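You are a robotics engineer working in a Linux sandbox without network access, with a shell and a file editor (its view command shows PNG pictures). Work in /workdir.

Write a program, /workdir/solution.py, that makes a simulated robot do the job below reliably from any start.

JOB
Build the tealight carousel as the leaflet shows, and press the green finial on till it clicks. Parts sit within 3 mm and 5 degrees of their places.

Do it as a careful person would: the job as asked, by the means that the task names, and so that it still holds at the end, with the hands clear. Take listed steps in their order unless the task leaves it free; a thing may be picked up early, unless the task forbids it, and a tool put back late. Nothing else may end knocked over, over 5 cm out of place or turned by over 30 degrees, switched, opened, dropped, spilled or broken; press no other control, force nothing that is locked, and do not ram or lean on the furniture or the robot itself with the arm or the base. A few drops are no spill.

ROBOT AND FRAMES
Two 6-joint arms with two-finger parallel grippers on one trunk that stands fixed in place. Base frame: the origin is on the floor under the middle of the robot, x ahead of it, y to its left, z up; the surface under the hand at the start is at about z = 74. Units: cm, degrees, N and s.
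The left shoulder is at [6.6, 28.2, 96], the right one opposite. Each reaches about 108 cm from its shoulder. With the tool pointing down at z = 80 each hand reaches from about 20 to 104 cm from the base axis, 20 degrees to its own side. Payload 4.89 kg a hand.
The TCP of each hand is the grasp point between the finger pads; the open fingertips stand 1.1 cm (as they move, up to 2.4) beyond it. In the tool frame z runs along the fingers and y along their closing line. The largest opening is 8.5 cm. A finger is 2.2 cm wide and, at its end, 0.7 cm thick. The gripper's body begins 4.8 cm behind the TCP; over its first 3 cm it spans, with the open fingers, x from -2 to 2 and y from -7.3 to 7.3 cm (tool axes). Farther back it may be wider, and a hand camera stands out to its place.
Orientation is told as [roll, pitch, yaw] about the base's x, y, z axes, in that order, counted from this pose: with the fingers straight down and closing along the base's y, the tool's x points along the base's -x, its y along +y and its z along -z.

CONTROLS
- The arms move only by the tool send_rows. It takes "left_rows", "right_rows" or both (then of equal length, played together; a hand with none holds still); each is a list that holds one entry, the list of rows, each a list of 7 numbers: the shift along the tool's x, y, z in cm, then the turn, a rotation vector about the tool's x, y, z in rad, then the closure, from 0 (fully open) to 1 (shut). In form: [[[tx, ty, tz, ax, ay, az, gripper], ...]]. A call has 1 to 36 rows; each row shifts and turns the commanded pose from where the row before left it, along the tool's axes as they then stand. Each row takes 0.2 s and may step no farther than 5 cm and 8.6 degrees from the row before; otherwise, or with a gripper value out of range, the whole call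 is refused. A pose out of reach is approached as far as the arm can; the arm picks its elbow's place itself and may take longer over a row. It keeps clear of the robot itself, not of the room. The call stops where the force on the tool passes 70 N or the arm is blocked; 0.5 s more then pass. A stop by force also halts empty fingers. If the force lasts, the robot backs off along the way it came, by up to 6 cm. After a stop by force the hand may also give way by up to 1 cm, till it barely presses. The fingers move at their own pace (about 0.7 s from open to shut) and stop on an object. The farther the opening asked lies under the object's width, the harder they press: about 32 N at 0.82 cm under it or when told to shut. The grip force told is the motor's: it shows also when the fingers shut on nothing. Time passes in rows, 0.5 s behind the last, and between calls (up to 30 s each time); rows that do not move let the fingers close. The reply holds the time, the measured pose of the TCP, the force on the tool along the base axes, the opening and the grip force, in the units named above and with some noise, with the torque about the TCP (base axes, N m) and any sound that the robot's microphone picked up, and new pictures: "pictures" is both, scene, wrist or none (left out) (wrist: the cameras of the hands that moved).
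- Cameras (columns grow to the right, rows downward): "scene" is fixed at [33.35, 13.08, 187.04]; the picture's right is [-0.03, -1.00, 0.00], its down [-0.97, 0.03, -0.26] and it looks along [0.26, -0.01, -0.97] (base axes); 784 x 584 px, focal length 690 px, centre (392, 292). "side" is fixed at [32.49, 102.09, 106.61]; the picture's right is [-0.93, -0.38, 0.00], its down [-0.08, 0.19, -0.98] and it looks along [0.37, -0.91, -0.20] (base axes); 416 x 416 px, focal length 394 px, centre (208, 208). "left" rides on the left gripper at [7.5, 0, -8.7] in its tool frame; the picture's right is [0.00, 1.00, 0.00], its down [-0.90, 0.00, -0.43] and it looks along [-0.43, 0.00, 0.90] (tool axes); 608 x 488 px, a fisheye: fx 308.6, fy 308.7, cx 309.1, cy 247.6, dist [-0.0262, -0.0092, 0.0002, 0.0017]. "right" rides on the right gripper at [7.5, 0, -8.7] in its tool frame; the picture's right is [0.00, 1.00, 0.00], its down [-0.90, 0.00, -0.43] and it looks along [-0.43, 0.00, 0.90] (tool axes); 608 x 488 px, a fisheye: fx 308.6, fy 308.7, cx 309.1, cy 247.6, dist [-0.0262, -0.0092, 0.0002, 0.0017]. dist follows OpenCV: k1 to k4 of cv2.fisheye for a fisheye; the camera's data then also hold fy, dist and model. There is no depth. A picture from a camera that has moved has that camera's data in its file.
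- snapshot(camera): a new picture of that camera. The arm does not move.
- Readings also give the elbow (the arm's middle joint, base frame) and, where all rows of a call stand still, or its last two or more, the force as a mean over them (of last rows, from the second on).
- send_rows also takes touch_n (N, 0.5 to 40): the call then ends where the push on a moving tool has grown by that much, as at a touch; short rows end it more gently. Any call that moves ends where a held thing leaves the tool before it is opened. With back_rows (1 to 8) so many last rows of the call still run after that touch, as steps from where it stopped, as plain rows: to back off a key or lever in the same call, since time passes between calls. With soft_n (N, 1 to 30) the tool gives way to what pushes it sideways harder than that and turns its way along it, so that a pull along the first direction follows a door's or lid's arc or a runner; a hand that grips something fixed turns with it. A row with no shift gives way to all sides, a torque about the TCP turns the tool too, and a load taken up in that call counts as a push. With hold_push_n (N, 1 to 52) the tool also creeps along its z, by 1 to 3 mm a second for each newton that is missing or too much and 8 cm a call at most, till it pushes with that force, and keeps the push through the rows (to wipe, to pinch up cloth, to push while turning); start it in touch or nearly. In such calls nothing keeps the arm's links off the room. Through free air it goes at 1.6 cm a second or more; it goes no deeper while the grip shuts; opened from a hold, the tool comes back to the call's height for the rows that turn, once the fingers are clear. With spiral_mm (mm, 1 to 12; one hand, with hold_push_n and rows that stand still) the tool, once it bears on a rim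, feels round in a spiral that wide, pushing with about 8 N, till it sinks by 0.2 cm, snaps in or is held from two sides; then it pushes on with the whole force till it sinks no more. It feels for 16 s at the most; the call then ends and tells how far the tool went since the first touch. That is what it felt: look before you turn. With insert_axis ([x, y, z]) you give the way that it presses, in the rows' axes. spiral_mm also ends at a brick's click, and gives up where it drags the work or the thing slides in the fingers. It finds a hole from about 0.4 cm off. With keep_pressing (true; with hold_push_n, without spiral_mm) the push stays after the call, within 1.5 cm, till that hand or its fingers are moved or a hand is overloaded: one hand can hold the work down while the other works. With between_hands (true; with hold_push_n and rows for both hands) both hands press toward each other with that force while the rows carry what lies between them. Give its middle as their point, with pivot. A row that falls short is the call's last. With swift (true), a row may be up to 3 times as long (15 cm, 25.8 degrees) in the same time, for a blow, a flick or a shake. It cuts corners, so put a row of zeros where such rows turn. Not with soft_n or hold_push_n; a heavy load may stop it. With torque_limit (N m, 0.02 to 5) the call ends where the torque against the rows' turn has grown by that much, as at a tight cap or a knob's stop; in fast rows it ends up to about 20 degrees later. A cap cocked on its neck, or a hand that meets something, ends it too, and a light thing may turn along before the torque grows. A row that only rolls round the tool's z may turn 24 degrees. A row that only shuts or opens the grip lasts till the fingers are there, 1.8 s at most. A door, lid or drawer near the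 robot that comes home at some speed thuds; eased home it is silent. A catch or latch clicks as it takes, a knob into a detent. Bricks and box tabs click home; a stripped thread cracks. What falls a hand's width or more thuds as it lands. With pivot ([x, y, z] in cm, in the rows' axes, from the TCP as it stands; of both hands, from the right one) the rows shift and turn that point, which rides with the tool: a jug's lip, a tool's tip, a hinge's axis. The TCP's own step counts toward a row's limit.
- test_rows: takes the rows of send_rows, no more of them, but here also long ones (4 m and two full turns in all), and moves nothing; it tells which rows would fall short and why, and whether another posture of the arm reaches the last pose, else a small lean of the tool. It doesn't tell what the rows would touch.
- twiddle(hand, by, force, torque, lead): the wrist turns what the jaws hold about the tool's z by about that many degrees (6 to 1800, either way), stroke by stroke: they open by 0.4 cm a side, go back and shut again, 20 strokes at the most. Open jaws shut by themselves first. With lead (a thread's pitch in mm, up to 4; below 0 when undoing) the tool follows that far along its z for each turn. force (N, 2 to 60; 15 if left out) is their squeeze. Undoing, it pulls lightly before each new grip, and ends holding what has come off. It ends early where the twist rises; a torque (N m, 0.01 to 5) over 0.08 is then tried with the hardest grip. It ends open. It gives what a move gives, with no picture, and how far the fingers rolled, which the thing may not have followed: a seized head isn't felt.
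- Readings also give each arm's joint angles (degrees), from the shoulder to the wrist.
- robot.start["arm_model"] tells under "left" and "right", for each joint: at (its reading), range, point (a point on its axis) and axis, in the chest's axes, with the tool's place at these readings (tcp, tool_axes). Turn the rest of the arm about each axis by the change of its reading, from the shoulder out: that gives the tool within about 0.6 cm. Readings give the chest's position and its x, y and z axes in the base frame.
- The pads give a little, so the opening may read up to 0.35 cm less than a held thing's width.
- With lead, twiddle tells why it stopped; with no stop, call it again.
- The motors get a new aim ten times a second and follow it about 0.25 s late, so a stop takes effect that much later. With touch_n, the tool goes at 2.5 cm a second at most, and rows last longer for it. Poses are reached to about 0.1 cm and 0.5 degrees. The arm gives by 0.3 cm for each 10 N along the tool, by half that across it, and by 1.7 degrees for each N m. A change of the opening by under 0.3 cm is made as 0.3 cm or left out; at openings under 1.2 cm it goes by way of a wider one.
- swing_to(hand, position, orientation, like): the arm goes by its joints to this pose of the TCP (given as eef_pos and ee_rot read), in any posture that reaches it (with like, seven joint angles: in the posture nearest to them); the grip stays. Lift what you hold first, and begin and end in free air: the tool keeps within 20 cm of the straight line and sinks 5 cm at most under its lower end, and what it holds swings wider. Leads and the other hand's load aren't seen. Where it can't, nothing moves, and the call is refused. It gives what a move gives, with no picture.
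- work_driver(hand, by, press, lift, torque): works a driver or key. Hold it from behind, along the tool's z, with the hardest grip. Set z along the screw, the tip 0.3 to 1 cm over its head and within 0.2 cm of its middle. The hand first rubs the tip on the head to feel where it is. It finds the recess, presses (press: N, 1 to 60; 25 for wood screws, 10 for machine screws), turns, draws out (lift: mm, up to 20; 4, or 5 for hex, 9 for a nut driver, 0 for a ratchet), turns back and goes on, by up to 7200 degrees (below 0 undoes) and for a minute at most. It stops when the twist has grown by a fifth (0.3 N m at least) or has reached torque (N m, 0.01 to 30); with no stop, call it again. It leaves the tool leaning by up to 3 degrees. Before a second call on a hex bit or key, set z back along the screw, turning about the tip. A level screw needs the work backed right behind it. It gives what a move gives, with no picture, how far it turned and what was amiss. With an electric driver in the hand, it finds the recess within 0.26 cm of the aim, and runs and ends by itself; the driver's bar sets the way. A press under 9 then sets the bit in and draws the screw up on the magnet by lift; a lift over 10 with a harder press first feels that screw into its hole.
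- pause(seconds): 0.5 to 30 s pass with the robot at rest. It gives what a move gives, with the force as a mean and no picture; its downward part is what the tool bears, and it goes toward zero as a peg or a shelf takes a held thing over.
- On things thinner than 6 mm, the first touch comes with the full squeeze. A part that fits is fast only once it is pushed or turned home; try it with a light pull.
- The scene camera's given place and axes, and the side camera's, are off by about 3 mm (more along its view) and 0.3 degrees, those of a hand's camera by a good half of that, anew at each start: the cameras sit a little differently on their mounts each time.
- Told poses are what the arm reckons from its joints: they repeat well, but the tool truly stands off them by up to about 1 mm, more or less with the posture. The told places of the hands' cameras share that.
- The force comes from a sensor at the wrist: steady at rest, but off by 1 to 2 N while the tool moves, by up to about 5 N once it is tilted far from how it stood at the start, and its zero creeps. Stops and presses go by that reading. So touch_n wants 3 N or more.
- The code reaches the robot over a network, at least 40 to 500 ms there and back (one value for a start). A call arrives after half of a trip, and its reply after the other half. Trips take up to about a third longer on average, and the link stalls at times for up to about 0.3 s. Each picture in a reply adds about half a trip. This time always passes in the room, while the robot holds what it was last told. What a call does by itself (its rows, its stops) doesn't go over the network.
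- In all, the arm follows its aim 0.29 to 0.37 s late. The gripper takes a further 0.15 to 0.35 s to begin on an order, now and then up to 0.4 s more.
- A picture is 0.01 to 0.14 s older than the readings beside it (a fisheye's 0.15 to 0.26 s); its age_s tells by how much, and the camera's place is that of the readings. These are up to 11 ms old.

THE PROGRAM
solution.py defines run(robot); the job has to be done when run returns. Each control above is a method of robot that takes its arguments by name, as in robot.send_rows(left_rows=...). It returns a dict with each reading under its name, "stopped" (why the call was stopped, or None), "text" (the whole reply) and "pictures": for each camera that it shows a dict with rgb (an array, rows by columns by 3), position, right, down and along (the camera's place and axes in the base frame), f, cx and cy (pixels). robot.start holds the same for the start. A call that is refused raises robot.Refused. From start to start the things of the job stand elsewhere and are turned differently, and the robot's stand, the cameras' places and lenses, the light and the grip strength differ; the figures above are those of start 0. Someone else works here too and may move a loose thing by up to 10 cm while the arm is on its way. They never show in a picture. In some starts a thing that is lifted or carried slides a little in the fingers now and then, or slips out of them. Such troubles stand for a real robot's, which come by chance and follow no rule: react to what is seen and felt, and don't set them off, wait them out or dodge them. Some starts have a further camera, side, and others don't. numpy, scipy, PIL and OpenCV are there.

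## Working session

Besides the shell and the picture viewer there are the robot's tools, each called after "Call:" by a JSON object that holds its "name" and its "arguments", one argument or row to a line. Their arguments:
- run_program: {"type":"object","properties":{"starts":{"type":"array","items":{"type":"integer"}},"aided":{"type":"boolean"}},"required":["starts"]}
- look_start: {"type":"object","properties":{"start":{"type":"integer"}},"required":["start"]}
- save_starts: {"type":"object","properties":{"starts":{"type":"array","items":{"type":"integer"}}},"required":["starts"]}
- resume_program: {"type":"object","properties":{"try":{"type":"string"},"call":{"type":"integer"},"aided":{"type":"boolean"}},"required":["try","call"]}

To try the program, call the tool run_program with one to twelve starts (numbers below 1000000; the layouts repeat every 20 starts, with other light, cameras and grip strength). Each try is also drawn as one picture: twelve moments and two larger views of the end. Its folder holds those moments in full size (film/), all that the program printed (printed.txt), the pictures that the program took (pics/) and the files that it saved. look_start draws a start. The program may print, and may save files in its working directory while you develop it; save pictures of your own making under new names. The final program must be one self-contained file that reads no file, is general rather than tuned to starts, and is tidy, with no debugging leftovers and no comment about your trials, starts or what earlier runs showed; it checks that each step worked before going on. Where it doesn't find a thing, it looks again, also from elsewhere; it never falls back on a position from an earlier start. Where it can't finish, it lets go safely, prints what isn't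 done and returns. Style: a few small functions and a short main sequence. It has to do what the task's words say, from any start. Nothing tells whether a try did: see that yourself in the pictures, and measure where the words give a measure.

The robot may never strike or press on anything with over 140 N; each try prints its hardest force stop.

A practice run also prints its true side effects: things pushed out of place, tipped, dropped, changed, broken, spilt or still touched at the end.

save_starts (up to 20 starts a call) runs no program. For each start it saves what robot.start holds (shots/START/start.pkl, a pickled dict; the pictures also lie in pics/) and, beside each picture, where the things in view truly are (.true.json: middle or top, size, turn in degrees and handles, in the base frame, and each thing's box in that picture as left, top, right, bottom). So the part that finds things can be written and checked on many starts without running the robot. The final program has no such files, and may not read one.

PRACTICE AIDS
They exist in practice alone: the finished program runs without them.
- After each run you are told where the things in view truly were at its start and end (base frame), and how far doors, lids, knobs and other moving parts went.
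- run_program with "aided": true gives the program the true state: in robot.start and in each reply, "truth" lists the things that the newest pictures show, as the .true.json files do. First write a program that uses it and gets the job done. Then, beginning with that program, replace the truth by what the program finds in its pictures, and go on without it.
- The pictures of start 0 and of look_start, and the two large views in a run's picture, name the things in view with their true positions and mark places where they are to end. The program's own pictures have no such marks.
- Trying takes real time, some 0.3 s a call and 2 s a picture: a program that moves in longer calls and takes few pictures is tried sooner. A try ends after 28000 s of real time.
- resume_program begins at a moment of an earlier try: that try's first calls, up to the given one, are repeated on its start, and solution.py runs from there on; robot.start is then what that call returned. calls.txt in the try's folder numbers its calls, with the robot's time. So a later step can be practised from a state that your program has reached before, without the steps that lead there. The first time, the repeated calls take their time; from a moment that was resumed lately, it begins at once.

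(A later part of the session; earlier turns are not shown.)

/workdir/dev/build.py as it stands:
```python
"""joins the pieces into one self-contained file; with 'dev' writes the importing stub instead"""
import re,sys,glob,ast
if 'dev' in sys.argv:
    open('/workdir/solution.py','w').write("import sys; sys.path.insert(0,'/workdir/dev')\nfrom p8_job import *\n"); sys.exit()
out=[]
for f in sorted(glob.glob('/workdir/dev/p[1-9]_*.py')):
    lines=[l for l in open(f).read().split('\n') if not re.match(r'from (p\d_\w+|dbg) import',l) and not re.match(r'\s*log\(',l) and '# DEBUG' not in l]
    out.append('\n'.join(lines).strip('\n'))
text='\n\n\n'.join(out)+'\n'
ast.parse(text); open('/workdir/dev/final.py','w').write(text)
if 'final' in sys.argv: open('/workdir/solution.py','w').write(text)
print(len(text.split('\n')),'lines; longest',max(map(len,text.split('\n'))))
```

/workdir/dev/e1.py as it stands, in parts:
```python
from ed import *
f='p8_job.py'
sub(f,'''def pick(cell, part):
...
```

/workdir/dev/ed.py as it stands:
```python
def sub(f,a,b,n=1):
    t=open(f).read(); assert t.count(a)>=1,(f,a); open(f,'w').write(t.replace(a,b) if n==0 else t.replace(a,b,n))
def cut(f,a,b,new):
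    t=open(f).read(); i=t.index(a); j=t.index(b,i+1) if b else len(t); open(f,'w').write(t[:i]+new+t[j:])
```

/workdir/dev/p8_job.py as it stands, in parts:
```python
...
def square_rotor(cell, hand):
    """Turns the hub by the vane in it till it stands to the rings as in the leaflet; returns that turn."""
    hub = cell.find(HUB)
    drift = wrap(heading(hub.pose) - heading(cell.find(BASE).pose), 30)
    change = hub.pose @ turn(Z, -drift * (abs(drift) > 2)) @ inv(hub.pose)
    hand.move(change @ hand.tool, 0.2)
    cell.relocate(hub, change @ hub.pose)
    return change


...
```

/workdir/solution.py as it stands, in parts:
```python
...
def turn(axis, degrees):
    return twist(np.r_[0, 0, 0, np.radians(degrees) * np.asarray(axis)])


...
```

Call:
{"name": "run_program", "arguments": {
  "starts": [80,81,82,83,84,85,86,87,88,89,90,91]
}}

```text
start 80: the program ran to its end; ended at 1112 s after 542 calls; force stops 0; side effects: none; picture: runs/040_start80/film.png
truly, at the start (base frame, cm): carousel base middle [63.8, 7.8, 76.0], turned -86.0 degrees; tealight middle [40.6, 22.2, 75.1], turned -24.0 degrees; tealight middle [68.1, 24.7, 75.1], turned 98.0 degrees; tealight middle [80.8, 14.9, 75.1], turned 24.0 degrees; tealight middle [47.6, 10.2, 75.1], turned 122.0 degrees; green mast middle [59.7, 36.8, 80.3], turned 74.0 degrees; brass spindle middle [60.2, 23.4, 77.5], turned -126.0 degrees; red hub middle [37.9, 13.5, 75.3], turned -176.0 degrees; wooden vane middle [55.9, -9.3, 75.1], turned 3.0 degrees; wooden vane middle [83.3, -6.9, 75.1], turned -20.0 degrees; wooden vane middle [84.3, -19.7, 75.1], turned -119.0 degrees; wooden vane middle [35.5, -2.3, 75.1], turned -13.0 degrees; wooden vane middle [46.1, -20.5, 75.1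], turned -114.0 degrees; wooden vane middle [48.6, -32.6, 75.1], turned 111.0 degrees; green finial middle [52.1, -17.1, 74.9], turned -34.0 degrees; vane holder middle [65.5, -19.1, 75.4], turned -87.0 degrees
truly, at the end (base frame, cm): carousel base middle [63.8, 7.8, 76.0], turned -86.0 degrees; tealight middle [59.4, 2.9, 76.9], turned -33.0 degrees; tealight middle [68.2, 12.8, 76.9], turned 85.0 degrees; tealight middle [68.7, 3.4, 76.9], turned 11.0 degrees; tealight middle [58.8, 12.2, 76.9], turned 127.0 degrees; green mast middle [63.8, 7.8, 81.5], turned 49.0 degrees; brass spindle middle [63.8, 7.8, 89.0], turned -132.0 degrees; red hub middle [63.8, 7.8, 90.0], turned -176.0 degrees; wooden vane middle [67.3, 2.4, 91.0], turned -56.0 degrees; wooden vane middle [60.9, 2.0, 91.0], turned -116.0 degrees; wooden vane middle [66.7, 13.6, 91.0], turned 64.0 degrees; wooden vane middle [60.2, 13.2, 91.0], turned 124.0 degrees; wooden vane middle [70.2, 8.2, 91.0], turned 4.0 degrees; wooden vane middle [57.4, 7.4, 91.0], turned -176.0 degrees; green finial middle [63.8, 7.8, 93.1], turned -70.0 degrees; pink tablet middle [31.9, -57.0, 79.0], turned -90.0 degrees
The carousel is built, and the finial has clicked on.

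start 81: the program ran to its end; ended at 1159 s after 533 calls; force stops 0; side effects: none; picture: runs/040_start81/film.png
truly, at the start (base frame, cm): carousel base middle [84.0, -2.0, 76.0], turned 9.0 degrees; tealight middle [62.7, 9.0, 75.1], turned 62.0 degrees; tealight middle [67.1, 40.1, 75.1], turned 164.0 degrees; tealight middle [52.2, 18.9, 75.1], turned -83.0 degrees; tealight middle [64.7, 28.4, 75.1], turned -17.0 degrees; green mast middle [73.0, 23.7, 80.3], turned 94.0 degrees; brass spindle middle [68.1, 5.0, 77.5], turned 107.0 degrees; red hub middle [66.8, -1.5, 75.3], turned -85.0 degrees; wooden vane middle [73.3, -40.2, 75.1], turned -109.0 degrees; wooden vane middle [73.0, -17.6, 76.5], turned 0.0 degrees; wooden vane middle [47.1, 2.1, 75.1], turned 5.0 degrees; wooden vane middle [55.0, -32.8, 75.1], turned -110.0 degrees; wooden vane middle [55.2, -11.6, 75.1], turned 90.0 degrees; wooden vane middle [77.1, -26.3, 75.1], turned 170.0 degrees; green finial middle [84.7, -35.0, 74.9], turned 52.0 degrees; vane holder middle [67.2, -24.5, 75.4], turned -90.0 degrees
truly, at the end (base frame, cm): carousel base middle [84.0, -2.0, 76.0], turned 9.0 degrees; tealight middle [78.6, 1.9, 76.9], turned 54.0 degrees; tealight middle [87.9, 3.3, 76.9], turned 156.0 degrees; tealight middle [89.3, -5.9, 76.9], turned 162.0 degrees; tealight middle [80.1, -7.4, 76.9], turned -51.0 degrees; green mast middle [84.0, -2.0, 81.5], turned -7.0 degrees; brass spindle middle [84.0, -2.0, 89.0], turned 60.0 degrees; red hub middle [84.0, -1.9, 90.0], turned -80.0 degrees; wooden vane middle [85.1, -8.3, 91.0], turned -80.0 degrees; wooden vane middle [78.0, 0.3, 91.0], turned 160.0 degrees; wooden vane middle [89.0, 2.2, 91.0],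 turned 40.0 degrees; wooden vane middle [79.1, -6.0, 91.0], turned -140.0 degrees; wooden vane middle [82.9, 4.4, 91.0], turned 100.0 degrees; wooden vane middle [90.1, -4.2, 91.0], turned -20.0 degrees; green finial middle [84.0, -2.0, 93.1], turned 159.0 degrees; pink tablet middle [36.9, -62.0, 79.0], turned -90.0 degrees
The carousel is built, and the finial has clicked on.

start 82: the program ran to its end; ended at 1281 s after 558 calls; force stops 0; side effects: none; picture: runs/040_start82/film.png
truly, at the start (base frame, cm): carousel base middle [49.5, 5.5, 76.0], turned -8.0 degrees; tealight middle [66.5, 30.5, 75.1], turned -3.0 degrees; tealight middle [72.1, 40.5, 75.1], turned 14.0 degrees; tealight middle [56.0, 28.4, 75.1], turned 145.0 degrees; tealight middle [68.5, 7.3, 75.1], turned -13.0 degrees; green mast middle [66.0, 22.8, 80.3], turned 108.0 degrees; brass spindle middle [78.5, 0.3, 77.5], turned -114.0 degrees; red hub middle [91.3, -15.1, 75.3], turned 136.0 degrees; wooden vane middle [86.7, -25.1, 75.1], turned -19.0 degrees; wooden vane middle [53.8, -20.1, 75.1], turned -35.0 degrees; wooden vane middle [80.7, 12.0, 75.1], turned 94.0 degrees; wooden vane middle [72.6, -18.7, 76.5], turned 4.0 degrees; wooden vane middle [90.8, -2.1, 75.1], turned -52.0 degrees; wooden vane middle [55.6, -34.7, 75.1], turned -61.0 degrees; green finial middle [34.9, -0.5, 74.9], turned -177.0 degrees; mast holder middle [66.9, 20.2, 75.3], turned -72.0 degrees
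truly, at the end (base frame, cm): carousel base middle [49.5, 5.5, 76.0], turned -8.0 degrees; tealight middle [53.5, 0.3, 76.9], turned -42.0 degrees; tealight middle [44.2, 1.4, 76.9], turned -21.0 degrees; tealight middle [45.6, 10.7, 76.9], turned 120.0 degrees; tealight middle [54.7, 9.4, 76.9], turned -21.0 degrees; green mast middle [49.5, 5.5, 81.5], turned 84.0 degrees; brass spindle middle [49.5, 5.5, 89.0], turned -118.0 degrees; red hub middle [49.5, 5.4, 90.0], turned 172.0 degrees; wooden vane middle [45.5, 0.4, 91.0], turned -128.0 degrees; wooden vane middle [51.9, -0.5, 91.0], turned -68.0 degrees; wooden vane middle [43.1, 6.4, 91.0], turned 172.0 degrees; wooden vane middle [55.9, 4.5, 91.0], turned -8.0 degrees; wooden vane middle [47.1, 11.4, 91.0], turned 112.0 degrees; wooden vane middle [53.5, 10.5, 91.0], turned 52.0 degrees; green finial middle [49.5, 5.4, 93.1], turned -42.0 degrees; pink tablet middle [36.9, -57.0, 79.0], turned -90.0 degrees
The carousel is built, and the finial has clicked on.

start 83: the program ran to its end; ended at 1435 s after 650 calls; force stops 0; side effects: none; picture: runs/040_start83/film.png
truly, at the start (base frame, cm): carousel base middle [71.5, 13.0, 76.0], turned -95.0 degrees; tealight middle [63.0, 45.1, 75.1], turned -126.0 degrees; tealight middle [58.1, 37.3, 75.1], turned -110.0 degrees; tealight middle [71.2, 49.6, 75.1], turned 177.0 degrees; tealight middle [45.0, 45.8, 75.1], turned 133.0 degrees; green mast middle [67.2, 34.3, 80.3], turned 92.0 degrees; brass spindle middle [56.9, 18.9, 77.5], turned -99.0 degrees; red hub middle [53.6, -14.3, 75.3], turned 46.0 degrees; wooden vane middle [79.2, -4.5, 75.1], turned -76.0 degrees; wooden vane middle [65.8, -28.7, 76.3], turned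 -25.0 degrees; wooden vane middle [81.8, -34.3, 75.1], turned 78.0 degrees; wooden vane middle [88.6, -8.5, 75.1], turned 23.0 degrees; wooden vane middle [48.9, 4.0, 75.1], turned 72.0 degrees; wooden vane middle [61.9, -6.6, 75.1], turned -107.0 degrees; green finial middle [55.7, 26.4, 74.9], turned -34.0 degrees; vane holder middle [67.2, -14.5, 75.4], turned -90.0 degrees
truly, at the end (base frame, cm): carousel base middle [71.5, 13.0, 76.0], turned -95.0 degrees; tealight middle [76.6, 17.2, 76.9], turned -150.0 degrees; tealight middle [67.3, 18.1, 76.9], turned -132.0 degrees; tealight middle [66.4, 8.7, 76.9], turned 141.0 degrees; tealight middle [75.7, 7.9, 76.9], turned 85.0 degrees; green mast middle [71.5, 13.0, 81.5], turned 67.0 degrees; brass spindle middle [71.5, 13.0, 89.0], turned -98.0 degrees; red hub middle [71.5, 13.0, 90.0], turned 85.0 degrees; wooden vane middle [72.1, 19.5, 91.0], turned 85.0 degrees; wooden vane middle [77.4, 15.8, 91.0], turned 25.0 degrees; wooden vane middle [65.7, 10.3, 91.0], turned -155.0 degrees; wooden vane middle [76.8, 9.3, 91.0], turned -35.0 degrees; wooden vane middle [71.0, 6.6, 91.0], turned -95.0 degrees; wooden vane middle [66.2, 16.7, 91.0], turned 145.0 degrees; green finial middle [71.5, 13.0, 93.1], turned -101.0 degrees; pink tablet middle [36.9, -52.0, 79.0], turned -90.0 degrees
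Trouble: the vane slipped out of the left hand.
Trouble: the vane slipped out of the right hand.
Trouble: the vane slipped out of the left hand.
Trouble: the finial slipped out of the right hand.
The carousel is built, and the finial has clicked on.

start 84: the program ran to its end; ended at 1259 s after 601 calls; force stops 0; side effects: none; picture: runs/040_start84/film.png
truly, at the start (base frame, cm): carousel base middle [66.1, 15.7, 76.0], turned -77.0 degrees; tealight middle [80.6, 33.1, 75.1], turned -101.0 degrees; tealight middle [62.1, 38.6, 75.1], turned -15.0 degrees; tealight middle [48.1, 36.5, 75.1], turned 26.0 degrees; tealight middle [74.3, 44.7, 75.1], turned -170.0 degrees; green mast middle [74.0, 38.2, 80.3], turned 91.0 degrees; brass spindle middle [63.9, 32.8, 77.5], turned -45.0 degrees; red hub middle [41.0, 4.0, 75.3], turned -88.0 degrees; wooden vane middle [51.4, 6.4, 75.1], turned -100.0 degrees; wooden vane middle [55.0, -20.7, 75.1], turned -93.0 degrees; wooden vane middle [73.0, -12.2, 76.5], turned 0.0 degrees; wooden vane middle [91.3, 12.7, 75.1], turned 39.0 degrees; wooden vane middle [76.5, -37.4, 75.1], turned -48.0 degrees; wooden vane middle [61.0, -36.6, 75.1], turned -107.0 degrees; green finial middle [74.7, -22.7, 74.9], turned -103.0 degrees; mast holder middle [74.1, 35.4, 75.3], turned -89.0 degrees
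truly, at the end (base frame, cm): carousel base middle [66.1, 15.7, 76.0], turned -77.0 degrees; tealight middle [69.6, 21.4, 76.9], turned -117.0 degrees; tealight middle [60.5, 19.2, 76.9], turned -30.0 degrees; tealight middle [62.7, 10.2, 76.9], turned -3.0 degrees; tealight middle [71.7, 12.3, 76.9], turned 158.0 degrees; green mast middle [66.1, 15.7, 81.5], turned 71.0 degrees; brass spindle middle [66.1, 15.7, 89.0], turned -55.0 degrees; red hub middle [66.1, 15.7, 90.0], turned -76.0 degrees; wooden vane middle [67.6, 9.5, 91.0], turned -76.0 degrees; wooden vane middle [70.8, 20.2, 91.0], turned 44.0 degrees; wooden vane middle [72.3, 13.9, 91.0], turned -17.0 degrees; wooden vane middle [60.0, 17.6, 91.0], turned 163.0 degrees; wooden vane middle [61.5, 11.3, 91.0], turned -136.0 degrees; wooden vane middle [64.6, 22.0, 91.0], turned 104.0 degrees; green finial middle [66.1, 15.7, 93.1], turned -60.0 degrees; pink tablet middle [36.9, -52.0, 79.0], turned -90.0 degrees
Trouble: the vane slipped out of the left hand.
Trouble: the finial slipped out of the left hand.
The carousel is built, and the finial has clicked on.

start 85: the program ran to its end; ended at 1216 s after 587 calls; force stops 0; side effects: none; picture: runs/040_start85/film.png
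truly, at the start (base frame, cm): carousel base middle [66.3, 2.5, 76.0], turned -93.0 degrees; tealight middle [55.7, 25.6, 75.1], turned -104.0 degrees; tealight middle [73.0, 27.4, 75.1], turned 41.0 degrees; tealight middle [49.4, 20.2, 75.1], turned 69.0 degrees; tealight middle [42.1, 33.2, 75.1], turned -153.0 degrees; green mast middle [65.8, 29.2, 80.3], turned 92.0 degrees; brass spindle middle [88.0, 5.9, 77.5], turned -123.0 degrees; red hub middle [88.8, -0.7, 75.3], turned -164.0 degrees; wooden vane middle [46.8, 11.0, 75.1], turned 137.0 degrees; wooden vane middle [47.6, 0.0, 75.1], turned 141.0 degrees; wooden vane middle [82.6, -43.0, 75.1], turned -17.0 degrees; wooden vane middle [40.6, -11.5, 75.1], turned -142.0 degrees; wooden vane middle [55.8, -19.6, 75.1], turned 55.0 degrees; wooden vane middle [87.8, -19.3, 75.1], turned 58.0 degrees; green finial middle [76.1, -11.9, 74.9], turned 157.0 degrees; mast holder middle [65.9, 26.4, 75.3], turned -88.0 degrees
truly, at the end (base frame, cm): carousel base middle [66.3, 2.5, 76.0], turned -93.0 degrees; tealight middle [71.1, 7.0, 76.9], turned -121.0 degrees; tealight middle [70.7, -2.3, 76.9], turned 23.0 degrees; tealight middle [61.8, 7.3, 76.9], turned 60.0 degrees; tealight middle [61.4, -1.9, 76.9], turned 176.0 degrees; green mast middle [66.3, 2.5, 81.5], turned 60.0 degrees; brass spindle middle [66.3, 2.5, 89.0], turned -130.0 degrees; red hub middle [66.3, 2.5, 90.0], turned -152.0 degrees; wooden vane middle [60.9, 6.0, 91.0], turned 148.0 degrees; wooden vane middle [66.1, -3.9, 91.0], turned -92.0 degrees; wooden vane middle [60.6, -0.4, 91.0], turned -152.0 degrees; wooden vane middle [71.8, -0.9, 91.0], turned -32.0 degrees; wooden vane middle [72.0, 5.5, 91.0], turned 28.0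 degrees; wooden vane middle [66.6, 9.0, 91.0], turned 88.0 degrees; green finial middle [66.3, 2.5, 93.1], turned -157.0 degrees; pink tablet middle [36.9, -62.0, 79.0], turned -90.0 degrees
Trouble: the hub slipped out of the left hand.
Trouble: the hub slipped out of the left hand.
The carousel is built, and the finial has clicked on.

start 86: the program ran to its end; ended at 1248 s after 602 calls; force stops 0; side effects: none; picture: runs/040_start86/film.png
truly, at the start (base frame, cm): carousel base middle [69.1, 15.9, 76.0], turned -93.0 degrees; tealight middle [54.4, 11.7, 75.1], turned -178.0 degrees; tealight middle [43.3, 12.0, 75.1], turned -81.0 degrees; tealight middle [60.2, 34.2, 75.1], turned 119.0 degrees; tealight middle [49.7, 35.5, 75.1], turned 75.0 degrees; green mast middle [69.0, 37.1, 80.3], turned 91.0 degrees; brass spindle middle [83.9, 8.2, 77.5], turned -72.0 degrees; red hub middle [46.9, 2.1, 75.3], turned 71.0 degrees; wooden vane middle [47.7, -9.3, 75.1], turned 11.0 degrees; wooden vane middle [84.1, -9.5, 75.1], turned -91.0 degrees; wooden vane middle [58.6, -9.7, 75.1], turned 124.0 degrees; wooden vane middle [61.0, -24.1, 75.2], turned -75.0 degrees; wooden vane middle [63.9, -37.2, 75.1], turned -154.0 degrees; wooden vane middle [73.0, -26.0, 76.5], turned 0.0 degrees; green finial middle [52.9, -20.6, 74.9], turned 130.0 degrees; vane holder middle [67.2, -14.5, 75.4], turned -90.0 degrees
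truly, at the end (base frame, cm): carousel base middle [69.1, 15.9, 76.0], turned -93.0 degrees; tealight middle [64.3, 11.4, 76.9], turned 175.0 degrees; tealight middle [73.6, 11.0, 76.9], turned -113.0 degrees; tealight middle [64.7, 20.8, 76.9], turned 99.0 degrees; tealight middle [74.0, 20.4, 76.9], turned 60.0 degrees; green mast middle [69.1, 15.9, 81.5], turned 72.0 degrees; brass spindle middle [69.1, 15.9, 89.0], turned -64.0 degrees; red hub middle [69.1, 15.9, 90.0], turned 86.0 degrees; wooden vane middle [63.7, 19.5, 91.0], turned 146.0 degrees; wooden vane middle [74.4, 12.3, 91.0], turned -34.0 degrees; wooden vane middle [68.7, 9.5, 91.0], turned -94.0 degrees; wooden vane middle [63.3, 13.1, 91.0], turned -154.0 degrees; wooden vane middle [69.5, 22.4, 91.0], turned 86.0 degrees; wooden vane middle [74.8, 18.8, 91.0], turned 26.0 degrees; green finial middle [69.1, 15.9, 93.1], turned 80.0 degrees; pink tablet middle [36.9, -52.0, 79.0], turned -90.0 degrees
Trouble: the left hand did not get hold of the tealight.
Trouble: the finial slipped out of the left hand.
The carousel is built, and the finial has clicked on.

start 87: the program ran to its end; ended at 1060 s after 544 calls; force stops 0; side effects: none; picture: runs/040_start87/film.png
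truly, at the start (base frame, cm): carousel base middle [60.0, 10.6, 76.0], turned -81.0 degrees; tealight middle [75.9, 3.0, 75.1], turned 93.0 degrees; tealight middle [80.3, 39.8, 75.1], turned -99.0 degrees; tealight middle [65.4, 37.1, 75.1], turned -30.0 degrees; tealight middle [39.3, 28.7, 75.1], turned -9.0 degrees; green mast middle [76.4, 27.8, 80.3], turned 82.0 degrees; brass spindle middle [66.4, 30.5, 77.5], turned -164.0 degrees; red hub middle [57.3, -7.2, 75.3], turned -177.0 degrees; wooden vane middle [62.1, -19.2, 75.1], turned -121.0 degrees; wooden vane middle [61.0, -33.9, 75.1], turned -119.0 degrees; wooden vane middle [86.1, -15.7, 75.1], turned 11.0 degrees; wooden vane middle [43.4, -15.2, 75.1], turned 156.0 degrees; wooden vane middle [74.5, -25.1, 76.5], turned 2.0 degrees; wooden vane middle [71.3, -37.1, 75.1], turned 173.0 degrees; green finial middle [77.2, -9.4, 74.9], turned 23.0 degrees; mast holder middle [76.0, 25.1, 75.3], turned -98.0 degrees
truly, at the end (base frame, cm): carousel base middle [60.0, 10.6, 76.0], turned -81.0 degrees; tealight middle [65.4, 6.7, 76.9], turned 88.0 degrees; tealight middle [56.1, 5.2, 76.9], turned -138.0 degrees; tealight middle [64.0, 15.9, 76.9], turned -51.0 degrees; tealight middle [54.7, 14.5, 76.9], turned -21.0 degrees; green mast middle [60.0, 10.6, 81.5], turned 64.0 degrees; brass spindle middle [60.0, 10.6, 89.0], turned 179.0 degrees; red hub middle [60.1, 10.5, 90.0], turned -173.0 degrees; wooden vane middle [66.5, 11.4, 91.0], turned 7.0 degrees; wooden vane middle [56.1, 15.7, 91.0], turned 127.0 degrees; wooden vane middle [62.6, 16.5, 91.0], turned 67.0 degrees; wooden vane middle [57.6, 4.6, 91.0], turned -113.0 degrees; wooden vane middle [64.0, 5.4, 91.0], turned -53.0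 degrees; wooden vane middle [53.7, 9.7, 91.0], turned -173.0 degrees; green finial middle [60.0, 10.6, 93.1], turned -67.0 degrees; pink tablet middle [36.9, -57.0, 79.0], turned -90.0 degrees
Trouble: the vane slipped out of the right hand.
The carousel is built, and the finial has clicked on.

start 88: the program ran to its end; ended at 1034 s after 522 calls; force stops 0; side effects: none; picture: runs/040_start88/film.png
truly, at the start (base frame, cm): carousel base middle [67.5, 15.6, 76.0], turned -93.0 degrees; tealight middle [62.4, 52.8, 75.1], turned -159.0 degrees; tealight middle [47.0, 30.4, 75.1], turned -72.0 degrees; tealight middle [56.3, 42.1, 75.1], turned -103.0 degrees; tealight middle [54.4, 33.5, 75.1], turned -13.0 degrees; green mast middle [74.2, 41.3, 80.3], turned 60.0 degrees; brass spindle middle [48.3, 18.6, 77.5], turned 11.0 degrees; red hub middle [88.8, -13.3, 75.3], turned -19.0 degrees; wooden vane middle [70.1, -2.7, 75.1], turned 106.0 degrees; wooden vane middle [86.4, 6.9, 75.1], turned 41.0 degrees; wooden vane middle [71.2, -12.2, 76.5], turned 0.0 degrees; wooden vane middle [74.0, -27.0, 75.1], turned -81.0 degrees; wooden vane middle [48.7, -4.2, 75.1], turned 79.0 degrees; wooden vane middle [51.7, -16.2, 75.1], turned 137.0 degrees; green finial middle [49.0, 11.7, 74.9], turned -117.0 degrees; vane holder middle [65.3, -14.5, 75.4], turned -90.0 degrees
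truly, at the end (base frame, cm): carousel base middle [67.5, 15.6, 76.0], turned -93.0 degrees; tealight middle [71.9, 10.7, 76.9], turned 166.0 degrees; tealight middle [72.4, 20.0, 76.9], turned -75.0 degrees; tealight middle [62.6, 11.2, 76.9], turned -136.0 degrees; tealight middle [63.1, 20.5, 76.9], turned -31.0 degrees; green mast middle [67.5, 15.6, 81.5], turned 33.0 degrees; brass spindle middle [67.6, 15.6, 89.0], turned 9.0 degrees; red hub middle [67.6, 15.6, 90.0], turned -3.0 degrees; wooden vane middle [71.1, 21.0, 91.0], turned 57.0 degrees; wooden vane middle [74.0, 15.2, 91.0], turned -3.0 degrees; wooden vane middle [64.6, 21.3, 91.0], turned 117.0 degrees; wooden vane middle [61.1, 15.9, 91.0], turned 177.0 degrees; wooden vane middle [70.5, 9.8, 91.0], turned -63.0 degrees; wooden vane middle [64.1, 10.1, 91.0], turned -123.0 degrees; green finial middle [67.6, 15.6, 93.1], turned 117.0 degrees; pink tablet middle [36.9, -52.0, 79.0], turned -90.0 degrees
The carousel is built, and the finial has clicked on.

start 89: the program ran to its end; ended at 1426 s after 572 calls; force stops 0; side effects: none; picture: runs/040_start89/film.png
truly, at the start (base frame, cm): carousel base middle [76.5, 8.4, 76.0], turned -82.0 degrees; tealight middle [70.2, 47.0, 75.1], turned -111.0 degrees; tealight middle [62.3, 30.5, 75.1], turned -128.0 degrees; tealight middle [61.2, 12.1, 75.1], turned -133.0 degrees; tealight middle [56.1, 19.2, 75.1], turned -27.0 degrees; green mast middle [74.6, 35.5, 80.3], turned 79.0 degrees; brass spindle middle [74.4, 24.1, 77.5], turned 63.0 degrees; red hub middle [54.8, -5.1, 75.3], turned 133.0 degrees; wooden vane middle [46.1, 13.2, 75.1], turned 155.0 degrees; wooden vane middle [85.7, -16.8, 75.1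], turned -153.0 degrees; wooden vane middle [57.5, -37.8, 75.1], turned -20.0 degrees; wooden vane middle [58.1, -20.5, 75.1], turned -48.0 degrees; wooden vane middle [60.7, -31.8, 75.1], turned 143.0 degrees; wooden vane middle [86.0, -30.8, 75.1], turned -120.0 degrees; green finial middle [91.5, -6.7, 74.9], turned -86.0 degrees; mast holder middle [74.0, 32.7, 75.3], turned -101.0 degrees
truly, at the end (base frame, cm): carousel base middle [76.5, 8.4, 76.0], turned -82.0 degrees; tealight middle [72.7, 3.1, 76.9], turned -152.0 degrees; tealight middle [81.8, 4.5, 76.9], turned -146.0 degrees; tealight middle [71.2, 12.4, 76.9], turned -124.0 degrees; tealight middle [80.4, 13.8, 76.9], turned -34.0 degrees; green mast middle [76.5, 8.4, 81.5], turned 147.0 degrees; brass spindle middle [76.6, 8.4, 89.0], turned 50.0 degrees; red hub middle [76.6, 8.4, 90.0], turned 160.0 degrees; wooden vane middle [82.6, 6.1, 91.0], turned -20.0 degrees; wooden vane middle [77.7, 2.0, 91.0], turned -80.0 degrees; wooden vane middle [70.5, 10.6, 91.0], turned 160.0 degrees; wooden vane middle [71.6, 4.3, 91.0], turned -140.0 degrees; wooden vane middle [75.5, 14.7, 91.0], turned 100.0 degrees; wooden vane middle [81.5, 12.5, 91.0], turned 40.0 degrees; green finial middle [76.6, 8.4, 93.1], turned 153.0 degrees; pink tablet middle [41.9, -57.0, 79.0], turned -90.0 degrees
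The carousel is built, and the finial has clicked on.

start 90: the program ran to its end; ended at 1162 s after 567 calls; force stops 0; side effects: none; picture: runs/040_start90/film.png
truly, at the start (base frame, cm): carousel base middle [65.2, 8.8, 76.0], turned 7.0 degrees; tealight middle [82.3, -0.5, 75.1], turned 65.0 degrees; tealight middle [49.6, 10.9, 75.1], turned -145.0 degrees; tealight middle [80.4, 7.2, 75.1], turned 0.0 degrees; tealight middle [58.5, 42.3, 75.1], turned -112.0 degrees; green mast middle [67.9, 36.8, 80.3], turned 83.0 degrees; brass spindle middle [73.5, 25.3, 77.5], turned -165.0 degrees; red hub middle [40.2, -12.2, 75.3], turned 124.0 degrees; wooden vane middle [59.9, -25.7, 75.1], turned -24.0 degrees; wooden vane middle [42.6, -0.2, 75.1], turned -136.0 degrees; wooden vane middle [57.3, -36.6, 75.1], turned 81.0 degrees; wooden vane middle [80.4, -26.7, 75.1], turned 150.0 degrees; wooden vane middle [74.0, -40.8, 75.1], turned 79.0 degrees; wooden vane middle [93.8, -2.2, 75.1], turned -32.0 degrees; green finial middle [55.7, -8.9, 74.9], turned -82.0 degrees; mast holder middle [67.6, 34.0, 75.3], turned -97.0 degrees
truly, at the end (base frame, cm): carousel base middle [65.2, 8.8, 76.0], turned 7.0 degrees; tealight middle [70.5, 4.7, 76.9], turned 68.0 degrees; tealight middle [60.0, 12.9, 76.9], turned -139.0 degrees; tealight middle [69.3, 14.0, 76.9], turned 5.0 degrees; tealight middle [61.2, 3.6, 76.9], turned -149.0 degrees; green mast middle [65.2, 8.8, 81.5], turned 64.0 degrees; brass spindle middle [65.3, 8.8, 89.0], turned 178.0 degrees; red hub middle [65.3, 8.8, 90.0], turned 157.0 degrees; wooden vane middle [70.4, 12.6, 91.0], turned 37.0 degrees; wooden vane middle [59.4, 11.3, 91.0], turned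 157.0 degrees; wooden vane middle [66.1, 2.4, 91.0], turned -83.0 degrees; wooden vane middle [64.5, 15.2, 91.0], turned 97.0 degrees; wooden vane middle [60.1, 4.9, 91.0], turned -143.0 degrees; wooden vane middle [71.2, 6.2, 91.0], turned -23.0 degrees; green finial middle [65.3, 8.8, 93.1], turned -64.0 degrees; pink tablet middle [36.9, -57.0, 79.0], turned -90.0 degrees
Trouble: the vane slipped out of the left hand.
The carousel is built, and the finial has clicked on.

start 91: the program ran to its end; ended at 1403 s after 681 calls; force stops 0; side effects: none; picture: runs/040_start91/film.png
truly, at the start (base frame, cm): carousel base middle [66.3, 18.7, 76.0], turned -87.0 degrees; tealight middle [64.6, 51.8, 75.1], turned -115.0 degrees; tealight middle [40.8, 18.3, 75.1], turned -157.0 degrees; tealight middle [53.5, 3.8, 75.1], turned 126.0 degrees; tealight middle [37.6, 38.1, 75.1], turned 167.0 degrees; green mast middle [67.9, 40.7, 80.3], turned 81.0 degrees; brass spindle middle [58.4, 34.7, 77.5], turned -171.0 degrees; red hub middle [47.1, 31.1, 75.3], turned -89.0 degrees; wooden vane middle [39.9, 1.0, 75.1], turned 14.0 degrees; wooden vane middle [69.0, -0.7, 76.5], turned 6.0 degrees; wooden vane middle [51.0, -21.4, 75.1], turned -106.0 degrees; wooden vane middle [84.9, -17.0, 75.1], turned -9.0 degrees; wooden vane middle [64.7, -33.7, 75.1], turned 164.0 degrees; wooden vane middle [56.5, -27.3, 75.1], turned -102.0 degrees; green finial middle [88.6, 14.9, 74.9], turned -51.0 degrees; vane holder middle [63.9, -8.2, 75.4], turned -84.0 degrees
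truly, at the end (base frame, cm): carousel base middle [66.3, 18.7, 76.0], turned -87.0 degrees; tealight middle [70.7, 23.6, 76.9], turned -136.0 degrees; tealight middle [71.2, 14.3, 76.9], turned -154.0 degrees; tealight middle [61.9, 13.8, 76.9], turned 142.0 degrees; tealight middle [61.3, 23.1, 76.9], turned 142.0 degrees; green mast middle [66.3, 18.7, 81.5], turned 68.0 degrees; brass spindle middle [66.3, 18.7, 89.0], turned 175.0 degrees; red hub middle [66.3, 18.7, 90.0], turned -87.0 degrees; wooden vane middle [60.6, 21.6, 91.0], turned 152.0 degrees; wooden vane middle [71.8, 22.2, 91.0], turned 33.0 degrees; wooden vane middle [60.9, 15.2, 91.0], turned -147.0 degrees; wooden vane middle [72.0, 15.7, 91.0], turned -28.0 degrees; wooden vane middle [66.1, 25.1, 91.0], turned 93.0 degrees; wooden vane middle [66.6, 12.3, 91.0], turned -87.0 degrees; green finial middle [66.3, 18.7, 93.1], turned -61.0 degrees; pink tablet middle [31.9, -47.0, 79.0], turned -90.0 degrees
Trouble: the vane slipped out of the right hand.
Trouble: the vane slipped out of the left hand.
Trouble: the finial slipped out of the right hand.
Trouble: the left hand did not get hold of the finial.
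The carousel is built, and the finial has clicked on.
```

```bash
cd /workdir/dev; cat > e2.py <<'EOF'
from ed import *
sub('p8_job.py','turn(Z, -drift * (abs(drift) > 2))','turn(Z, -drift)')
EOF
python e2.py; python build.py final; diff ../solution.py good_039.py
```

```text
1880 lines; longest 120
1730c1730
<     change = hub.pose @ turn(Z, -drift) @ inv(hub.pose)
---
>     change = hub.pose @ turn(Z, -drift * (abs(drift) > 2)) @ inv(hub.pose)
```

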